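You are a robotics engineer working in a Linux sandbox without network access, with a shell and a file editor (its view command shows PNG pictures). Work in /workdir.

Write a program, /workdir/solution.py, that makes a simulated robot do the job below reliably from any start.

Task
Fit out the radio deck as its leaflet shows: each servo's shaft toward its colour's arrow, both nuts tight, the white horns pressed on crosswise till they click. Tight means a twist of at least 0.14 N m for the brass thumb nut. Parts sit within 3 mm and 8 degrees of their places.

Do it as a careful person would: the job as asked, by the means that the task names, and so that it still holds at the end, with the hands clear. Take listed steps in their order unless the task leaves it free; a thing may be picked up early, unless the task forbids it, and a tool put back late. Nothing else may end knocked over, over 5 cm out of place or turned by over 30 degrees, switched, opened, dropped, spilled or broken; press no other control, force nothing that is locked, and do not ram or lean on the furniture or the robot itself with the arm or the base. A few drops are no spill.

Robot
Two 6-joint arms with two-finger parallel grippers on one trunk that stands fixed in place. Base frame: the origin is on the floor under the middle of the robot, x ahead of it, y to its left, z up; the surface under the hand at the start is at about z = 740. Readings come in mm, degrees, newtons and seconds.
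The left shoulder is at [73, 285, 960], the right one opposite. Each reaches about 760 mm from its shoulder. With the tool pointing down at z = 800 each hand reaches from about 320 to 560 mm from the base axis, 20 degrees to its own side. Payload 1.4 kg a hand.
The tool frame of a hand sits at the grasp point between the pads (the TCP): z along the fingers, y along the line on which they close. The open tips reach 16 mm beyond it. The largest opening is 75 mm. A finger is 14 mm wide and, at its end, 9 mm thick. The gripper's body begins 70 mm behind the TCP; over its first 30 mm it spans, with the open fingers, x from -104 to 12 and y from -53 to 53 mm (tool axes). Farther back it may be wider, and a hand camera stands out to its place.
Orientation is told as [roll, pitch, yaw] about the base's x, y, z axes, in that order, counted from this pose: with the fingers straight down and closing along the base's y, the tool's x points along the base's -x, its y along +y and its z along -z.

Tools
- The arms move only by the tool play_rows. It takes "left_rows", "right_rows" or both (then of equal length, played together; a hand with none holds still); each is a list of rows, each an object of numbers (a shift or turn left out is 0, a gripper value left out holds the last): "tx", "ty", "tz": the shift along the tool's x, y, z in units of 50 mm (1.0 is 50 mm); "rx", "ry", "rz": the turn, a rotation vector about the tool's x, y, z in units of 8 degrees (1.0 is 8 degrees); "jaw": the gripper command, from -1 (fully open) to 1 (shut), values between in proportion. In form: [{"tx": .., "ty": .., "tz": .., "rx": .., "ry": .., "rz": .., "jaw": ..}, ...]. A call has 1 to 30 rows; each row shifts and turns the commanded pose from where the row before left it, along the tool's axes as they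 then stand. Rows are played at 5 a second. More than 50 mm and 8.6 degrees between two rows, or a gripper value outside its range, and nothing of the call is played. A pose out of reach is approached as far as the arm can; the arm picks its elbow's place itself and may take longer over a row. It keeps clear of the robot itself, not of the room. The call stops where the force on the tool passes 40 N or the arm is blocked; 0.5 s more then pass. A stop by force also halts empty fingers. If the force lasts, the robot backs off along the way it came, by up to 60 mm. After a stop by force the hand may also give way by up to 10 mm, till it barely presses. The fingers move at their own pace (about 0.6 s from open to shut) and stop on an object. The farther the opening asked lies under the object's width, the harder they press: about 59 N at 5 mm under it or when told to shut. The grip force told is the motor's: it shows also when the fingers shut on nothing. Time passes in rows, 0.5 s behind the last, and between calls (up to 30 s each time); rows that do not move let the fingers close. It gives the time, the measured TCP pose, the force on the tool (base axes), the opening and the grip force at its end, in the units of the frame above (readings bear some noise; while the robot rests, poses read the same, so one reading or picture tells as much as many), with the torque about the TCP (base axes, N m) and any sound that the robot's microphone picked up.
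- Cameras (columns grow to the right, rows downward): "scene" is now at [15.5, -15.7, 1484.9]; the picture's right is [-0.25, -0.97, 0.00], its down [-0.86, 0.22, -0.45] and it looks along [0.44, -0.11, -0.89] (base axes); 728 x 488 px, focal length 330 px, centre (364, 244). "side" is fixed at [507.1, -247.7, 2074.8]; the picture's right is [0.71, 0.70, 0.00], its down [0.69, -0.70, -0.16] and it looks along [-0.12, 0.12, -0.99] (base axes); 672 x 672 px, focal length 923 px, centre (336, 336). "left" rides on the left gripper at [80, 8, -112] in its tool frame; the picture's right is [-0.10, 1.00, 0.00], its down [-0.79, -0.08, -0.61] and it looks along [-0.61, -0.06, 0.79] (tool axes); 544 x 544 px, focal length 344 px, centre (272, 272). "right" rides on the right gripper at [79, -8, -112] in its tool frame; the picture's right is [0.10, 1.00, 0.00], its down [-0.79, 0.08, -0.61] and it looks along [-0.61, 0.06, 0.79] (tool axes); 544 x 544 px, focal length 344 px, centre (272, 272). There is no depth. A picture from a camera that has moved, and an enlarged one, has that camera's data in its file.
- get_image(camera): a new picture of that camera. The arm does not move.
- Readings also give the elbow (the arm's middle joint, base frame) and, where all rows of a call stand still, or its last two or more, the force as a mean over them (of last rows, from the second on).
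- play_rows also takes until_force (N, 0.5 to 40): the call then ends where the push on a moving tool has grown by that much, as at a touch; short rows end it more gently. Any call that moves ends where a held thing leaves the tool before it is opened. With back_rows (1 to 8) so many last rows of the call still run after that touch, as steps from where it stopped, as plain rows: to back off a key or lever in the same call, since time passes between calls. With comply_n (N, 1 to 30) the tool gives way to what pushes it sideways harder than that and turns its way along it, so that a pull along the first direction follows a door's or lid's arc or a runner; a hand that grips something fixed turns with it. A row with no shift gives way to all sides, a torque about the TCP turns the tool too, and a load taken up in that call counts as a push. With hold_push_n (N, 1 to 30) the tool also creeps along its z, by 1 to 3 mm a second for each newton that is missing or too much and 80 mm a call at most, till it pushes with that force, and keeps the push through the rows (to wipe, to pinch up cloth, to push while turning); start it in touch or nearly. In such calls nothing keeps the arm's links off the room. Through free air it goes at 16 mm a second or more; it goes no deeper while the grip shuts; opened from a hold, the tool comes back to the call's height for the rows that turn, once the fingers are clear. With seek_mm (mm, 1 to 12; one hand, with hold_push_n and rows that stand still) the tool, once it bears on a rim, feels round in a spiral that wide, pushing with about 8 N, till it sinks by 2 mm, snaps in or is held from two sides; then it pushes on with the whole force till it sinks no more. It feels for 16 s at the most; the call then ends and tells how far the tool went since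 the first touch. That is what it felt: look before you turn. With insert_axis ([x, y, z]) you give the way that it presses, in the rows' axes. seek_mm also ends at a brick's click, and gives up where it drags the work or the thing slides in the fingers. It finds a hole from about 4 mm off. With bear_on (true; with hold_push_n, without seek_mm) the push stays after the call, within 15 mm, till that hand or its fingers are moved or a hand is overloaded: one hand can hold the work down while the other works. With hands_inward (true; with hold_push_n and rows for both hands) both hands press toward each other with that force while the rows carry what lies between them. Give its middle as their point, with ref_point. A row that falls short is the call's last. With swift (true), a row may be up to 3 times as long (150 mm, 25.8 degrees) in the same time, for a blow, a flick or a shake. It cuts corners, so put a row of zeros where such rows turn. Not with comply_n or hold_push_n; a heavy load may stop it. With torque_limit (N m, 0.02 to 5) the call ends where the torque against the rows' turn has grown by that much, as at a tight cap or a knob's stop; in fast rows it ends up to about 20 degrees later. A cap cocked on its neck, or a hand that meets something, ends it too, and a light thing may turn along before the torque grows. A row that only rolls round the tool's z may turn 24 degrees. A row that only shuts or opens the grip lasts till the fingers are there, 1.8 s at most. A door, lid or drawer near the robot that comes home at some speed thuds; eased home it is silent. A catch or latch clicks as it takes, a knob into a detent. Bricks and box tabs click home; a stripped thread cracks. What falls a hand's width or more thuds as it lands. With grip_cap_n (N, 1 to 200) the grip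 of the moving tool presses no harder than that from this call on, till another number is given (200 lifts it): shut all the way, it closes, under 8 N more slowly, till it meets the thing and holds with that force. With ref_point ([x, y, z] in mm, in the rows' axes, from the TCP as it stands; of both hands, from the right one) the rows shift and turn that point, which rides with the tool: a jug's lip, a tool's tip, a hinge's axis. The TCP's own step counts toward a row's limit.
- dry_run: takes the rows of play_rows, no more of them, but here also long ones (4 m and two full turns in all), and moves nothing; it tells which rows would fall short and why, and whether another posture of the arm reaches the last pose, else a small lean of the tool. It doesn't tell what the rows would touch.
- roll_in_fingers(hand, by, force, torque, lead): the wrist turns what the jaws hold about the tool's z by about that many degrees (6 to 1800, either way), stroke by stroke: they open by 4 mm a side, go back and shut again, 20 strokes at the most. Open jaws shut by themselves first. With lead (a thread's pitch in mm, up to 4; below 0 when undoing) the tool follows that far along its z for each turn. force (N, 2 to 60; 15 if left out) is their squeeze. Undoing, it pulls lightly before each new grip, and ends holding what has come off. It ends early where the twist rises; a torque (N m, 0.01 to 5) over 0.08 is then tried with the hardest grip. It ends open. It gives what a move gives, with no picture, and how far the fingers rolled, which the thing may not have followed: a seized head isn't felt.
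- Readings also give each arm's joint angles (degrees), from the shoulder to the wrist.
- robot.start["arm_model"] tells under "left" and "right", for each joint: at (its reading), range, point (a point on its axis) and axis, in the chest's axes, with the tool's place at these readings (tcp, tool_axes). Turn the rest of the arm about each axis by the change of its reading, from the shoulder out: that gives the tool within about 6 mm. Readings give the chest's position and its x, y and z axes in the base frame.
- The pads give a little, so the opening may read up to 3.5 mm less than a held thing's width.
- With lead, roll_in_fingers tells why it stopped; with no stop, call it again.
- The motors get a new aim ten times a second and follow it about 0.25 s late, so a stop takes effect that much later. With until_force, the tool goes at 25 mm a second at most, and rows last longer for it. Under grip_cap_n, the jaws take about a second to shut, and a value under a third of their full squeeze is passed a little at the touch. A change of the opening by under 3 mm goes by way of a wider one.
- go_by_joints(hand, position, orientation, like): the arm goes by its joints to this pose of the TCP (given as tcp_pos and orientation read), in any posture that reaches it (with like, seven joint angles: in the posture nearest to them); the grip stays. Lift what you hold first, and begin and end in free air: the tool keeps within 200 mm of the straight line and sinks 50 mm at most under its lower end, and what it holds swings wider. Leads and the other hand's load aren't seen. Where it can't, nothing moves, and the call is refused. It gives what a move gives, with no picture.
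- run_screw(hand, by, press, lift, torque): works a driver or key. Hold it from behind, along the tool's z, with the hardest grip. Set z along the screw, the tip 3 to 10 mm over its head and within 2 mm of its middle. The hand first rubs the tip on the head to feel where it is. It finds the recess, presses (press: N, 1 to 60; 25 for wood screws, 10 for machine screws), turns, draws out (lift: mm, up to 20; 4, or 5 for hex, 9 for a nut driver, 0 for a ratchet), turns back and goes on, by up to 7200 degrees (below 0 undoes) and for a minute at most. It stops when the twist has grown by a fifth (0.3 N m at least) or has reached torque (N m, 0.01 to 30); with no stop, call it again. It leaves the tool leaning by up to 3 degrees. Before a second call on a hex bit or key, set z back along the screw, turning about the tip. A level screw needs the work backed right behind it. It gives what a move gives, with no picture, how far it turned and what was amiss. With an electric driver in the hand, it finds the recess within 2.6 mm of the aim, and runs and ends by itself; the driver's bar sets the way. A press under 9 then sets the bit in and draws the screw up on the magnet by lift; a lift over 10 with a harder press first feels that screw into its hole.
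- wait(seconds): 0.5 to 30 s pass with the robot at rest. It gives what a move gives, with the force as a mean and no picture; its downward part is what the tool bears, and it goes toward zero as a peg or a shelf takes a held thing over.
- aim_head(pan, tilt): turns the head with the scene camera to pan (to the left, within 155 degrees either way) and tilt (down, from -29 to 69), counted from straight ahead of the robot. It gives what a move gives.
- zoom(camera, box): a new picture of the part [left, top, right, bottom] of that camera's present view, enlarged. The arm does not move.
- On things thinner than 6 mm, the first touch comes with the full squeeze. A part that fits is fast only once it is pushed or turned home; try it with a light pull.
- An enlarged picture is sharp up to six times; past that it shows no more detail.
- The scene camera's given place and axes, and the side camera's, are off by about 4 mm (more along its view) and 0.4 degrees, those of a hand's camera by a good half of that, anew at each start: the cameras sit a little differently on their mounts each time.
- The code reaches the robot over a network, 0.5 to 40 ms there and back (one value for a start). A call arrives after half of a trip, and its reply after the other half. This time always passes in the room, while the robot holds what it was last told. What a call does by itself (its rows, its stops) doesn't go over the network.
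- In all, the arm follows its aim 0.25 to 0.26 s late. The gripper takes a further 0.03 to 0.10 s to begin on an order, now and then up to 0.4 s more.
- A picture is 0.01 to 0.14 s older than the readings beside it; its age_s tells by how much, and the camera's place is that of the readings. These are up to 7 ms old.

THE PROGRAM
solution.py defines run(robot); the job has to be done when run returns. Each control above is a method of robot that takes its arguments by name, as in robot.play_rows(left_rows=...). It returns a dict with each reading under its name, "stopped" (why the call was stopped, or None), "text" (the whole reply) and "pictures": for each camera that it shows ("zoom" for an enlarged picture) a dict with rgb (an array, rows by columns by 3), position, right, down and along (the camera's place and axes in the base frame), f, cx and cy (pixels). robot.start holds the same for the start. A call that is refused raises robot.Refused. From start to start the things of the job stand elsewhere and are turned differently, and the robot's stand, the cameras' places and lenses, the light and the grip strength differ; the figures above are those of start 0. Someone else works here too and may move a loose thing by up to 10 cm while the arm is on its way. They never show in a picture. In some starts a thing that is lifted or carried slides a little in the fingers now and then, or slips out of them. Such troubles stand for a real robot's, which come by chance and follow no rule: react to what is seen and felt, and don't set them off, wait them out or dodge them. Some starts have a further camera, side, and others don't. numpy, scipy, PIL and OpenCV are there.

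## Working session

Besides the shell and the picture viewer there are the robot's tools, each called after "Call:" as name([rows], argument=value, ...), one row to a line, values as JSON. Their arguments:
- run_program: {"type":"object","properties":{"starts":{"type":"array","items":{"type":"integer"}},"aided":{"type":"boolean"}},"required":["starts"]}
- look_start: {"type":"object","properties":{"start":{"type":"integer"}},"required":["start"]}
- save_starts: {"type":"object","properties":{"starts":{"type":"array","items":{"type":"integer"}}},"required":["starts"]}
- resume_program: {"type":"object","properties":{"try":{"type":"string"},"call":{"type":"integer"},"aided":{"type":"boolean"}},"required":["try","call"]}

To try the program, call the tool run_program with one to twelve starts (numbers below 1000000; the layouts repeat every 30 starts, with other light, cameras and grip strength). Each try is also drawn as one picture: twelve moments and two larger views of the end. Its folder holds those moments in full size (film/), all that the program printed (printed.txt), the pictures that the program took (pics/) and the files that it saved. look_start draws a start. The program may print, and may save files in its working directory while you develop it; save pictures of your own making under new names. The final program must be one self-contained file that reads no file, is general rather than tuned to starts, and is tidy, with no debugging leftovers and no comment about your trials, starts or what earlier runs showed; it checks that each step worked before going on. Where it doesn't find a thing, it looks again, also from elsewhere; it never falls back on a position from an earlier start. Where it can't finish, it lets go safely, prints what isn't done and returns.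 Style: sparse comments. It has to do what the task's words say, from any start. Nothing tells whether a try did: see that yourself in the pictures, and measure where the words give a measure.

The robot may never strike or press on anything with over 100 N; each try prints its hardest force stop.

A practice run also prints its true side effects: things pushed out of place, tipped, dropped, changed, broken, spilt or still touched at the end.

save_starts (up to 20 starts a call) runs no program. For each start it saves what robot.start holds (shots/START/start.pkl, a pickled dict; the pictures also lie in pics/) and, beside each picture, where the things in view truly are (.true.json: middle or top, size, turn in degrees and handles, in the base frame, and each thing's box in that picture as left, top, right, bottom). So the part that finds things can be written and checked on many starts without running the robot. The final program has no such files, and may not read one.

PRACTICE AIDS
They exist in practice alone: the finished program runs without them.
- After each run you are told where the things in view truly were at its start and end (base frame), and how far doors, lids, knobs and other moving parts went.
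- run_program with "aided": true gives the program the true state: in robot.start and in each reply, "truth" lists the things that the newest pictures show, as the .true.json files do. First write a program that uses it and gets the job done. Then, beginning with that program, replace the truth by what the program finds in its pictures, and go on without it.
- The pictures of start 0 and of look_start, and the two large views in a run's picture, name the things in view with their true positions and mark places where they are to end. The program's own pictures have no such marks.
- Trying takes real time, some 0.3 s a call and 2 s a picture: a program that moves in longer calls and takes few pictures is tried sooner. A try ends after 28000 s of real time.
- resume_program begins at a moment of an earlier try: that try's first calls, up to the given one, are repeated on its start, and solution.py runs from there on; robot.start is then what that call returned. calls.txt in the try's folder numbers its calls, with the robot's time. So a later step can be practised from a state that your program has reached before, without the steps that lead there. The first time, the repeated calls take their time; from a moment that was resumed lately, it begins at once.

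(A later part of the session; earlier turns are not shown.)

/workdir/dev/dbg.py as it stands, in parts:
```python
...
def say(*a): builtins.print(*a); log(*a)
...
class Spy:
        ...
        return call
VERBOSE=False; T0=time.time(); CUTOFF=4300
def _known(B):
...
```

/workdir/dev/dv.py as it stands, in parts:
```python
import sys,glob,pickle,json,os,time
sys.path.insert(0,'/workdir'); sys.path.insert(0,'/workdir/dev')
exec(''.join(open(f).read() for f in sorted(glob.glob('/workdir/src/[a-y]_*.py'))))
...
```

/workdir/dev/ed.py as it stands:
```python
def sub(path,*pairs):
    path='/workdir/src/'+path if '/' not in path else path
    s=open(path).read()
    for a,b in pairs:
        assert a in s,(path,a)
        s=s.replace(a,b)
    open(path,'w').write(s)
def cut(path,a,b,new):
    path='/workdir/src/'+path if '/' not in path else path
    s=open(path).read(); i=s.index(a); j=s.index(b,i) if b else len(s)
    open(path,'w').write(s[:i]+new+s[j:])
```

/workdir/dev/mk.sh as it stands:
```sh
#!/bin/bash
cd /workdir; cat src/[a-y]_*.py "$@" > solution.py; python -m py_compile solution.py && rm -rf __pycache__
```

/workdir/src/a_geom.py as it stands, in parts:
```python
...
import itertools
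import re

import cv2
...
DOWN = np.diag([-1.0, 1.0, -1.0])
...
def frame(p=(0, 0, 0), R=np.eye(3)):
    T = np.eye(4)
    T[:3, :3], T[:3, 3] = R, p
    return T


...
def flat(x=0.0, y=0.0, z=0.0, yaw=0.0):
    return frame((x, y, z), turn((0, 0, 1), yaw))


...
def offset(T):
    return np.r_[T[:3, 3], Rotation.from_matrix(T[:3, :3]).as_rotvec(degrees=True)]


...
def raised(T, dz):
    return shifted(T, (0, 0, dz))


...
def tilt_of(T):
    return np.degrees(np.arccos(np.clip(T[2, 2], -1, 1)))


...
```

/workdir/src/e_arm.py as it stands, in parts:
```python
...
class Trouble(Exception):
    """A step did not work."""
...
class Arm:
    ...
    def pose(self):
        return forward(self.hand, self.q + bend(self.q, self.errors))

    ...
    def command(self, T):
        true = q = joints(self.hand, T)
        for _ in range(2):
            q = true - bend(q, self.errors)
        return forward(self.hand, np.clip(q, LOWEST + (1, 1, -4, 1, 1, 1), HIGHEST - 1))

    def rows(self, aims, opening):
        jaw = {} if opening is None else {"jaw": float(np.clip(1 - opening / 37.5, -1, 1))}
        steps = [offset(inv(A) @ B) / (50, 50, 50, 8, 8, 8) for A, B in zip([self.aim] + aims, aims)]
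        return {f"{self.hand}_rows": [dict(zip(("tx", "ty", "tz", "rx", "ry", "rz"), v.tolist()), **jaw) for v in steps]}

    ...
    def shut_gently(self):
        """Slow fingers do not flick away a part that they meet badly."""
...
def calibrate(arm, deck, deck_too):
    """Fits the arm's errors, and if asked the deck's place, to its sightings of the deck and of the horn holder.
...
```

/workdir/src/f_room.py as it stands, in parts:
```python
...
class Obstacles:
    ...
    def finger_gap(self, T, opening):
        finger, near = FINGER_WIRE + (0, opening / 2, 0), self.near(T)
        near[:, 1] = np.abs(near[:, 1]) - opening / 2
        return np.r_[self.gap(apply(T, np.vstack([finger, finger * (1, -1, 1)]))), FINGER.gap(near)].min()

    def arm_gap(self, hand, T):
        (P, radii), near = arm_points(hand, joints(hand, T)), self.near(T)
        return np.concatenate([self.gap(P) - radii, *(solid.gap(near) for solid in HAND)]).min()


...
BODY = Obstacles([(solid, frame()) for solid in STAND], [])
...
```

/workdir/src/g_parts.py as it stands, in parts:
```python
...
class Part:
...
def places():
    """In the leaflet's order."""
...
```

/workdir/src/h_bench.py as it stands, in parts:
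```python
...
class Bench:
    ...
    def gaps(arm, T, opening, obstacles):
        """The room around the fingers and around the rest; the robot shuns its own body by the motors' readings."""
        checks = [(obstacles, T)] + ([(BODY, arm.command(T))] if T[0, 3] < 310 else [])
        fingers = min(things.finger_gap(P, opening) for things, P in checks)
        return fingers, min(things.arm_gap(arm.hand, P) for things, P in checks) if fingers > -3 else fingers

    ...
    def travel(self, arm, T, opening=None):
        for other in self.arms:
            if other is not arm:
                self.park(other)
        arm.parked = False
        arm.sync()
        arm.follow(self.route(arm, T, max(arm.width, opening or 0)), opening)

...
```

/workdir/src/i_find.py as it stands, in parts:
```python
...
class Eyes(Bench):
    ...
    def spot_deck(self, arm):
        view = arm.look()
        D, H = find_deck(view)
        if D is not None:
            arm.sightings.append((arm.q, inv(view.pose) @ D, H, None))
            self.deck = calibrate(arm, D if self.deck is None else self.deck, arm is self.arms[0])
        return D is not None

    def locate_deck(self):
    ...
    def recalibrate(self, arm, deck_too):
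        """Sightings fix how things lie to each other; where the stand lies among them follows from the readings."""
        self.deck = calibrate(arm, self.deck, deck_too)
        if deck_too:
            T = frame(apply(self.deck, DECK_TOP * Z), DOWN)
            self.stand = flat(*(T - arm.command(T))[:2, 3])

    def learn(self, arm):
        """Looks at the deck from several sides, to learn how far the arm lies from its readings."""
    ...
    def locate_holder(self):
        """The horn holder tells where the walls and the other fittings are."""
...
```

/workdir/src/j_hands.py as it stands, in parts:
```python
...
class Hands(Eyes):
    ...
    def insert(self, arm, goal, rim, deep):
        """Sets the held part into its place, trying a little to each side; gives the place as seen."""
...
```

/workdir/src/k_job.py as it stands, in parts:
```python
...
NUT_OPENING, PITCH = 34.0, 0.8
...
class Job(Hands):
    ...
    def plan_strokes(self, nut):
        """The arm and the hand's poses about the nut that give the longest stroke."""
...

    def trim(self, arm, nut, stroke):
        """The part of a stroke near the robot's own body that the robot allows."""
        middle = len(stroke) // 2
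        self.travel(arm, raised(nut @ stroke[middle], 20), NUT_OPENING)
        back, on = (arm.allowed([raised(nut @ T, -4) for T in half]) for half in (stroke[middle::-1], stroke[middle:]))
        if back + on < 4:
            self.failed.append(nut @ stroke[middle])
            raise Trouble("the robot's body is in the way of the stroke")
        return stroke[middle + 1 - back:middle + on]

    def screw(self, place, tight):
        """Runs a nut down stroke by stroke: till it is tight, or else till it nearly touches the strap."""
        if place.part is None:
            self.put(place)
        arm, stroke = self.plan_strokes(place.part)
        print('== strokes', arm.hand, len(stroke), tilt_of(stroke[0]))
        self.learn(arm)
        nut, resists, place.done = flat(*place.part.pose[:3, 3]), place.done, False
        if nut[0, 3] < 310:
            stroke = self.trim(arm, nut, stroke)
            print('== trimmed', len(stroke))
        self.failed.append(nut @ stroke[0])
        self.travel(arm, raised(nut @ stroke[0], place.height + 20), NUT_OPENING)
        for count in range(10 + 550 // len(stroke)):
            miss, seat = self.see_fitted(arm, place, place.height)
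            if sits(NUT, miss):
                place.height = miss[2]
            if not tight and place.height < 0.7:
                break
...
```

```bash
cd /workdir; python - <<'E'
import sys; sys.path.insert(0,'/workdir/dev')
from ed import *
sub('src/i_find.py',('''            self.deck = calibrate(arm, D if self.deck is None else self.deck, arm is self.arms[0])
''','''            self.deck = D if self.deck is None else self.deck
            self.recalibrate(arm, arm is self.arms[0])
'''))
E
cat > dev/e20.py <<'E'
def run(robot):
    job=Job(Spy(robot)); job.locate_deck(); arm=job.arms[0]; job.learn(arm); job.locate_holder()
    say('stand',offset(job.stand),'deck',offset(job.deck))
    for pl in job.places[:8]:
        p=Part(pl.kind,job.deck@pl.pose); p.fitted=True; pl.part=p; job.parts.append(p)
    nut=min((pl.part for pl in job.places[6:8]),key=lambda p:p.pose[0,3])
    arm,stroke=job.plan_strokes(nut); say(arm.hand,len(stroke),tilt_of(stroke[0]),nut.pose[:3,3])
    s=job.trim(arm,flat(*nut.pose[:3,3]),stroke); say('trimmed',len(s))
    t=arm.time; arm.shut_gently(); say('shut',arm.width,arm.time-t)
E
cat dev/go.py; dev/mk.sh dev/dbg.py dev/e20.py
```

```text
_run=run
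def run(robot):
    t=time.time()
    try: _run(Spy(robot))
    except KeyboardInterrupt: say("Stopped: CUT OFF")
    except Exception: say(traceback.format_exc()[-700:])
    L=open('log.txt').read().split('\n')
    builtins.print('t',int(time.time()-t),'|'.join(l for l in L if 'TROUBLE' in l or 'Stopped' in l or 'done' in l or 'fitted out' in l)[-330:].replace('TROUBLE the ',''))
```

Call:
run_program(starts=[153,173])

```text
start 153: the program ran to its end; ended at 38 s after 31 calls; force stops 0; side effects: none; picture: runs/033_start153/film.png
truly, at the start (base frame, mm): plywood deck middle [270.0, -184.0, 781.0], turned -90.0 degrees; red servo middle [429.0, -227.0, 763.0], turned -91.0 degrees; yellow servo middle [279.0, -374.0, 763.0], turned -123.0 degrees; green servo middle [368.0, -11.0, 763.0], turned -108.0 degrees; blue radio battery middle [190.0, -377.0, 752.0], turned 63.0 degrees; grey receiver middle [307.0, -432.0, 752.0], turned 20.0 degrees; black clamp strap middle [429.0, -288.0, 747.0], turned -94.0 degrees; white servo horn middle [492.0, -386.0, 745.0], turned -14.0 degrees; white servo horn middle [493.0, -433.0, 745.0], turned -101.0 degrees; white servo horn middle [395.0, -127.0, 745.0], turned -54.0 degrees; brass thumb nut middle [419.0, -371.0, 745.0], turned 161.0 degrees; brass thumb nut middle [450.0, -426.0, 745.0], turned -62.0 degrees; red nose cone middle [300.0, 190.0, 871.0], turned -90.0 degrees; broken black propeller middle [300.0, 200.0, 843.0], turned -90.0 degrees; orange propeller middle [465.0, 180.0, 771.0], turned -90.0 degrees; propeller holder middle [465.0, 180.0, 759.0], turned -90.0 degrees
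truly, at the end (base frame, mm): plywood deck middle [270.0, -184.0, 781.0], turned -90.0 degrees; red servo middle [429.0, -227.0, 763.0], turned -91.0 degrees; yellow servo middle [279.0, -374.0, 763.0], turned -123.0 degrees; green servo middle [368.0, -11.0, 763.0], turned -108.0 degrees; blue radio battery middle [190.0, -377.0, 752.0], turned 63.0 degrees; grey receiver middle [307.0, -432.0, 752.0], turned 20.0 degrees; black clamp strap middle [429.0, -288.0, 747.0], turned -94.0 degrees; white servo horn middle [492.0, -386.0, 745.0], turned -14.0 degrees; white servo horn middle [493.0, -433.0, 745.0], turned -101.0 degrees; white servo horn middle [395.0, -127.0, 745.0], turned -54.0 degrees; brass thumb nut middle [419.0, -371.0, 745.0], turned 161.0 degrees; brass thumb nut middle [450.0, -426.0, 745.0], turned -62.0 degrees; horn holder middle [490.0, -150.0, 748.0], turned -90.0 degrees; radio deck leaflet middle [632.0, -249.0, 873.0], turned -90.0 degrees; red nose cone middle [300.0, 190.0, 871.0], turned -90.0 degrees; broken black propeller middle [300.0, 200.0, 843.0], turned -90.0 degrees
stand [0.6 3.  0.  0.  0.  0. ] deck [ 271.5 -181.8  740.    -0.    -0.   -90.1]
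right 29 169.99999999999997 [ 223.4 -249.7  814. ]
trimmed 29
shut 0.6 3.8999999999999986

start 173: the program ran to its end; ended at 51 s after 41 calls; force stops 0; side effects: none; picture: runs/033_start173/film.png
truly, at the start (base frame, mm): plywood deck middle [245.0, -259.0, 781.0], turned -93.0 degrees; red servo middle [353.0, -93.0, 763.0], turned -169.0 degrees; yellow servo middle [375.0, -386.0, 763.0], turned 168.0 degrees; green servo middle [409.0, -38.0, 763.0], turned -6.0 degrees; blue radio battery middle [200.0, -470.0, 752.0], turned -168.0 degrees; grey receiver middle [424.0, -487.0, 752.0], turned 133.0 degrees; black clamp strap middle [392.0, -281.0, 747.0], turned 101.0 degrees; white servo horn middle [397.0, -213.0, 745.0], turned 70.0 degrees; white servo horn middle [365.0, -468.0, 745.0], turned 100.0 degrees; white servo horn middle [420.0, -342.0, 745.0], turned -66.0 degrees; brass thumb nut middle [442.0, -422.0, 745.0], turned 94.0 degrees; red nose cone middle [300.0, 140.0, 871.0], turned -90.0 degrees; broken black propeller middle [300.0, 150.0, 843.0], turned -90.0 degrees; orange propeller middle [465.0, 130.0, 771.0], turned -90.0 degrees; propeller holder middle [465.0, 130.0, 759.0], turned -90.0 degrees; horn holder middle [490.0, -200.0, 748.0], turned -90.0 degrees
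truly, at the end (base frame, mm): plywood deck middle [245.0, -259.0, 781.0], turned -93.0 degrees; red servo middle [353.0, -93.0, 763.0], turned -169.0 degrees; yellow servo middle [375.0, -386.0, 763.0], turned 168.0 degrees; green servo middle [409.0, -38.0, 763.0], turned -6.0 degrees; blue radio battery middle [200.0, -470.0, 752.0], turned -168.0 degrees; grey receiver middle [424.0, -487.0, 752.0], turned 133.0 degrees; black clamp strap middle [392.0, -281.0, 747.0], turned 101.0 degrees; white servo horn middle [397.0, -213.0, 745.0], turned 70.0 degrees; white servo horn middle [365.0, -468.0, 745.0], turned 100.0 degrees; white servo horn middle [420.0, -342.0, 745.0], turned -66.0 degrees; brass thumb nut middle [248.0, -406.0, 745.0], turned -21.0 degrees; brass thumb nut middle [442.0, -422.0, 745.0], turned 94.0 degrees; horn holder middle [490.0, -200.0, 748.0], turned -90.0 degrees; radio deck leaflet middle [634.0, -270.0, 873.0], turned -90.0 degrees
stand [-2.7  1.1  0.   0.   0.   0. ] deck [ 242.  -258.3  740.    -0.    -0.   -92.7]
right 11 160.00000000000003 [ 190.9 -324.   814. ]
trimmed 11
shut 0.0 4.100000000000001
```

```bash
cd /workdir; grep -n "^114[0-4] " runs/032_start153/moves.txt; cat > dev/e20.py <<'E'
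def run(robot):
    job=Job(Spy(robot)); job.locate_deck(); arm=job.arms[0]; job.learn(arm); job.locate_holder()
    for pl in job.places[:8]:
        p=Part(pl.kind,job.deck@pl.pose); p.fitted=True; pl.part=p; job.parts.append(p)
    nut=min((pl.part for pl in job.places[6:8]),key=lambda p:p.pose[0,3])
    arm,stroke=job.plan_strokes(nut); C=flat(*nut.pose[:3,3])
    s=job.trim(arm,C,stroke)
    def show(T): return T[:3,3],Rotation.from_matrix(T[:3,:3]@DOWN).as_euler('xyz',degrees=True)
    say('start',*show(arm.command(C@s[0])),'end',*show(arm.command(C@s[-1])))
    for x in (226,222.7,219):
      for z in (850,838,826,814):
        T=frame((x,-257.1,z),Rotation.from_euler('xyz',[1,11.2,106.5],degrees=True).as_matrix()@DOWN)
        say(x,z,robot.dry_run(**arm.rows([raised(T,20),T],None))['text'][:130], job.gaps(arm,T,34,BODY) if 0 else (round(BODY.finger_gap(T,34)),round(BODY.arm_gap('right',T))))
E
dev/mk.sh dev/dbg.py dev/e20.py
```

```text
854:1141 r 5 [ 222.2 -255.   839.6] aim-read [0. 0. 0.] [0. 0. 0.] Fz -1.3 Tz -0.01 w 34.1
855:1142 r 1 [ 222.4 -253.9  839.7] aim-read [0. 0. 0.] [0. 0. 0.] Fz 0.2 Tz 0.0 w 34.1
856:1143 r 1 [ 222.4 -253.9  839.7] aim-read [0. 0. 0.] [0. 0. 0.] Fz 0.2 Tz -0.01 w 34.1
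857:1144 r 1 [ 222.4 -253.9  839.7] aim-read [0. 0. 0.] [0. 0. 0.] Fz -0.2 Tz 0.01 w 34.1
```

Call:
run_program(starts=[153])

```text
start 153: the program ran to its end; ended at 35 s after 41 calls; force stops 0; side effects: none; picture: runs/034_start153/film.png
truly, at the start (base frame, mm): plywood deck middle [270.0, -184.0, 781.0], turned -90.0 degrees; red servo middle [429.0, -227.0, 763.0], turned -91.0 degrees; yellow servo middle [279.0, -374.0, 763.0], turned -123.0 degrees; green servo middle [368.0, -11.0, 763.0], turned -108.0 degrees; blue radio battery middle [190.0, -377.0, 752.0], turned 63.0 degrees; grey receiver middle [307.0, -432.0, 752.0], turned 20.0 degrees; black clamp strap middle [429.0, -288.0, 747.0], turned -94.0 degrees; white servo horn middle [492.0, -386.0, 745.0], turned -14.0 degrees; white servo horn middle [493.0, -433.0, 745.0], turned -101.0 degrees; white servo horn middle [395.0, -127.0, 745.0], turned -54.0 degrees; brass thumb nut middle [419.0, -371.0, 745.0], turned 161.0 degrees; brass thumb nut middle [450.0, -426.0, 745.0], turned -62.0 degrees; red nose cone middle [300.0, 190.0, 871.0], turned -90.0 degrees; broken black propeller middle [300.0, 200.0, 843.0], turned -90.0 degrees; orange propeller middle [465.0, 180.0, 771.0], turned -90.0 degrees; propeller holder middle [465.0, 180.0, 759.0], turned -90.0 degrees
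truly, at the end (base frame, mm): plywood deck middle [270.0, -184.0, 781.0], turned -90.0 degrees; red servo middle [429.0, -227.0, 763.0], turned -91.0 degrees; yellow servo middle [279.0, -374.0, 763.0], turned -123.0 degrees; green servo middle [368.0, -11.0, 763.0], turned -108.0 degrees; blue radio battery middle [190.0, -377.0, 752.0], turned 63.0 degrees; grey receiver middle [307.0, -432.0, 752.0], turned 20.0 degrees; black clamp strap middle [429.0, -288.0, 747.0], turned -94.0 degrees; white servo horn middle [492.0, -386.0, 745.0], turned -14.0 degrees; white servo horn middle [493.0, -433.0, 745.0], turned -101.0 degrees; white servo horn middle [395.0, -127.0, 745.0], turned -54.0 degrees; brass thumb nut middle [419.0, -371.0, 745.0], turned 161.0 degrees; brass thumb nut middle [450.0, -426.0, 745.0], turned -62.0 degrees; horn holder middle [490.0, -150.0, 748.0], turned -90.0 degrees; radio deck leaflet middle [632.0, -249.0, 873.0], turned -90.0 degrees; red nose cone middle [300.0, 190.0, 871.0], turned -90.0 degrees; broken black propeller middle [300.0, 200.0, 843.0], turned -90.0 degrees
start [ 224.8 -254.4  835.9] [  0.8  11.1 106.4] end [ 221.3 -248.5  833.7] [  -0.6    9.1 -103.9]
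226 850 every row is in reach (12, 27)
226 838 every row is in reach (7, 15)
226 826 right hand would fall short: row 2 (row 2: the arm would meet the robot's body; short by 13.0 mm and 0.0 degrees; no clear posture (2, 3)
226 814 right hand would fall short: row 2 (row 2: the arm would meet the robot's body; short by 17.0 mm and 1.0 degrees; no clear posture (-4, -9)
222.7 850 every row is in reach (9, 27)
222.7 838 right hand would fall short: row 2 (row 2: the arm would meet the robot's body; short by 4.0 mm and 0.0 degrees; no clear posture  (4, 15)
222.7 826 right hand would fall short: row 2 (row 2: the arm would meet the robot's body; short by 16.0 mm and 0.0 degrees; no clear posture (-2, 3)
222.7 814 right hand would fall short: row 1, 2 (row 1: the arm would meet the robot's body; short by 1.0 mm and 4.0 degrees; no clear postu (-7, -9)
219 850 every row is in reach (8, 27)
219 838 right hand would fall short: row 2 (row 2: the arm would meet the robot's body; short by 4.0 mm and 0.0 degrees; no clear posture  (2, 15)
219 826 right hand would fall short: row 2 (row 2: the arm would meet the robot's body; short by 16.0 mm and 0.0 degrees; no clear posture (-3, 3)
219 814 right hand would fall short: row 1, 2 (row 1: the arm would meet the robot's body; short by 1.0 mm and 6.0 degrees; no clear postu (-8, -9)
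```

```bash
cd /workdir; grep -n "dry_run" runs/034_start153/log.txt | head -3 | cut -c1-330; sed -n '/def allowed/,/def play/p' src/e_arm.py
```

```text
10:28     dry_run {'right_rows': 15} None None F None T None w None None every row is in reach
11:29     dry_run {'right_rows': 15} None None F None T None w None None every row is in reach
    def allowed(self, path):
        """How many poses of the path the robot would go through."""
        text = self.robot.dry_run(**self.rows([self.command(T) for T in path[:30]], None))["text"]
        short = re.search(r"fall short: row (\d+)", text)
        return int(short[1]) - 1 if short else len(path)

    def play(self, aims, opening=None, **options):
```

```bash
cd /workdir; python - <<'E'
import sys; sys.path.insert(0,'/workdir/dev')
from ed import *
sub('src/a_geom.py',('import re\n',''))
cut('src/e_arm.py','    def allowed','    def play','''    def allows(self, path):
        """Whether the robot would go through these poses."""
        return "fall short" not in self.robot.dry_run(**self.rows([self.command(T) for T in path], None))["text"]

''')
cut('src/k_job.py','    def trim','    def screw','''    def trim(self, arm, nut, stroke):
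        """Shortens a stroke at both ends till the robot, which shuns its own body, allows it."""
        middle = nut @ stroke[len(stroke) // 2]
        self.travel(arm, raised(middle, 20), NUT_OPENING)
        for end in (0, -1):
            while not arm.allows([raised(nut @ stroke[end], height) for height in (20, -5)]):
                del stroke[end]
                if len(stroke) < 3:
                    self.failed.append(middle)
                    raise Trouble("the robot's body is in the way of the stroke")

''')
sub('src/k_job.py',('            stroke = self.trim(arm, nut, stroke)\n','            self.trim(arm, nut, stroke)\n'))
E
cat > dev/e20.py <<'E'
def run(robot):
    job=Job(Spy(robot)); job.locate_deck(); arm=job.arms[0]; job.learn(arm); job.locate_holder()
    for pl in job.places[:8]:
        p=Part(pl.kind,job.deck@pl.pose); p.fitted=True; pl.part=p; job.parts.append(p)
    nut=min((pl.part for pl in job.places[6:8]),key=lambda p:p.pose[0,3])
    arm,stroke=job.plan_strokes(nut); C=flat(*nut.pose[:3,3]); n=len(stroke)
    job.trim(arm,C,stroke); say(n,len(stroke),tilt_of(stroke[0]))
E
dev/mk.sh dev/dbg.py dev/e20.py
```

```text
(no output)
```

Call:
run_program(starts=[153,173])

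```text
start 153: the program ran to its end; ended at 34 s after 30 calls; force stops 0; side effects: none; picture: runs/035_start153/film.png
truly, at the start (base frame, mm): plywood deck middle [270.0, -184.0, 781.0], turned -90.0 degrees; red servo middle [429.0, -227.0, 763.0], turned -91.0 degrees; yellow servo middle [279.0, -374.0, 763.0], turned -123.0 degrees; green servo middle [368.0, -11.0, 763.0], turned -108.0 degrees; blue radio battery middle [190.0, -377.0, 752.0], turned 63.0 degrees; grey receiver middle [307.0, -432.0, 752.0], turned 20.0 degrees; black clamp strap middle [429.0, -288.0, 747.0], turned -94.0 degrees; white servo horn middle [492.0, -386.0, 745.0], turned -14.0 degrees; white servo horn middle [493.0, -433.0, 745.0], turned -101.0 degrees; white servo horn middle [395.0, -127.0, 745.0], turned -54.0 degrees; brass thumb nut middle [419.0, -371.0, 745.0], turned 161.0 degrees; brass thumb nut middle [450.0, -426.0, 745.0], turned -62.0 degrees; red nose cone middle [300.0, 190.0, 871.0], turned -90.0 degrees; broken black propeller middle [300.0, 200.0, 843.0], turned -90.0 degrees; orange propeller middle [465.0, 180.0, 771.0], turned -90.0 degrees; propeller holder middle [465.0, 180.0, 759.0], turned -90.0 degrees
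truly, at the end (base frame, mm): plywood deck middle [270.0, -184.0, 781.0], turned -90.0 degrees; red servo middle [429.0, -227.0, 763.0], turned -91.0 degrees; yellow servo middle [279.0, -374.0, 763.0], turned -123.0 degrees; green servo middle [368.0, -11.0, 763.0], turned -108.0 degrees; blue radio battery middle [190.0, -377.0, 752.0], turned 63.0 degrees; grey receiver middle [307.0, -432.0, 752.0], turned 20.0 degrees; black clamp strap middle [429.0, -288.0, 747.0], turned -94.0 degrees; white servo horn middle [492.0, -386.0, 745.0], turned -14.0 degrees; white servo horn middle [493.0, -433.0, 745.0], turned -101.0 degrees; white servo horn middle [395.0, -127.0, 745.0], turned -54.0 degrees; brass thumb nut middle [419.0, -371.0, 745.0], turned 161.0 degrees; brass thumb nut middle [450.0, -426.0, 745.0], turned -62.0 degrees; horn holder middle [490.0, -150.0, 748.0], turned -90.0 degrees; radio deck leaflet middle [632.0, -249.0, 873.0], turned -90.0 degrees; red nose cone middle [300.0, 190.0, 871.0], turned -90.0 degrees; broken black propeller middle [300.0, 200.0, 843.0], turned -90.0 degrees
29 27 169.99999999999991

start 173: the program ran to its end; ended at 45 s after 37 calls; force stops 0; side effects: none; picture: runs/035_start173/film.png
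truly, at the start (base frame, mm): plywood deck middle [245.0, -259.0, 781.0], turned -93.0 degrees; red servo middle [353.0, -93.0, 763.0], turned -169.0 degrees; yellow servo middle [375.0, -386.0, 763.0], turned 168.0 degrees; green servo middle [409.0, -38.0, 763.0], turned -6.0 degrees; blue radio battery middle [200.0, -470.0, 752.0], turned -168.0 degrees; grey receiver middle [424.0, -487.0, 752.0], turned 133.0 degrees; black clamp strap middle [392.0, -281.0, 747.0], turned 101.0 degrees; white servo horn middle [397.0, -213.0, 745.0], turned 70.0 degrees; white servo horn middle [365.0, -468.0, 745.0], turned 100.0 degrees; white servo horn middle [420.0, -342.0, 745.0], turned -66.0 degrees; brass thumb nut middle [442.0, -422.0, 745.0], turned 94.0 degrees; red nose cone middle [300.0, 140.0, 871.0], turned -90.0 degrees; broken black propeller middle [300.0, 150.0, 843.0], turned -90.0 degrees; orange propeller middle [465.0, 130.0, 771.0], turned -90.0 degrees; propeller holder middle [465.0, 130.0, 759.0], turned -90.0 degrees; horn holder middle [490.0, -200.0, 748.0], turned -90.0 degrees
truly, at the end (base frame, mm): plywood deck middle [245.0, -259.0, 781.0], turned -93.0 degrees; red servo middle [353.0, -93.0, 763.0], turned -169.0 degrees; yellow servo middle [375.0, -386.0, 763.0], turned 168.0 degrees; green servo middle [409.0, -38.0, 763.0], turned -6.0 degrees; blue radio battery middle [200.0, -470.0, 752.0], turned -168.0 degrees; grey receiver middle [424.0, -487.0, 752.0], turned 133.0 degrees; black clamp strap middle [392.0, -281.0, 747.0], turned 101.0 degrees; white servo horn middle [397.0, -213.0, 745.0], turned 70.0 degrees; white servo horn middle [365.0, -468.0, 745.0], turned 100.0 degrees; white servo horn middle [420.0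, -342.0, 745.0], turned -66.0 degrees; brass thumb nut middle [248.0, -406.0, 745.0], turned -21.0 degrees; brass thumb nut middle [442.0, -422.0, 745.0], turned 94.0 degrees; horn holder middle [490.0, -200.0, 748.0], turned -90.0 degrees; radio deck leaflet middle [634.0, -270.0, 873.0], turned -90.0 degrees
11 11 160.00000000000003
```

```bash
cd /workdir; sed -i 's/CUTOFF=4300/CUTOFF=5200/' dev/dbg.py; cp -r src old/src_036; dev/mk.sh dev/dbg.py dev/go.py
```

```text
(no output)
```

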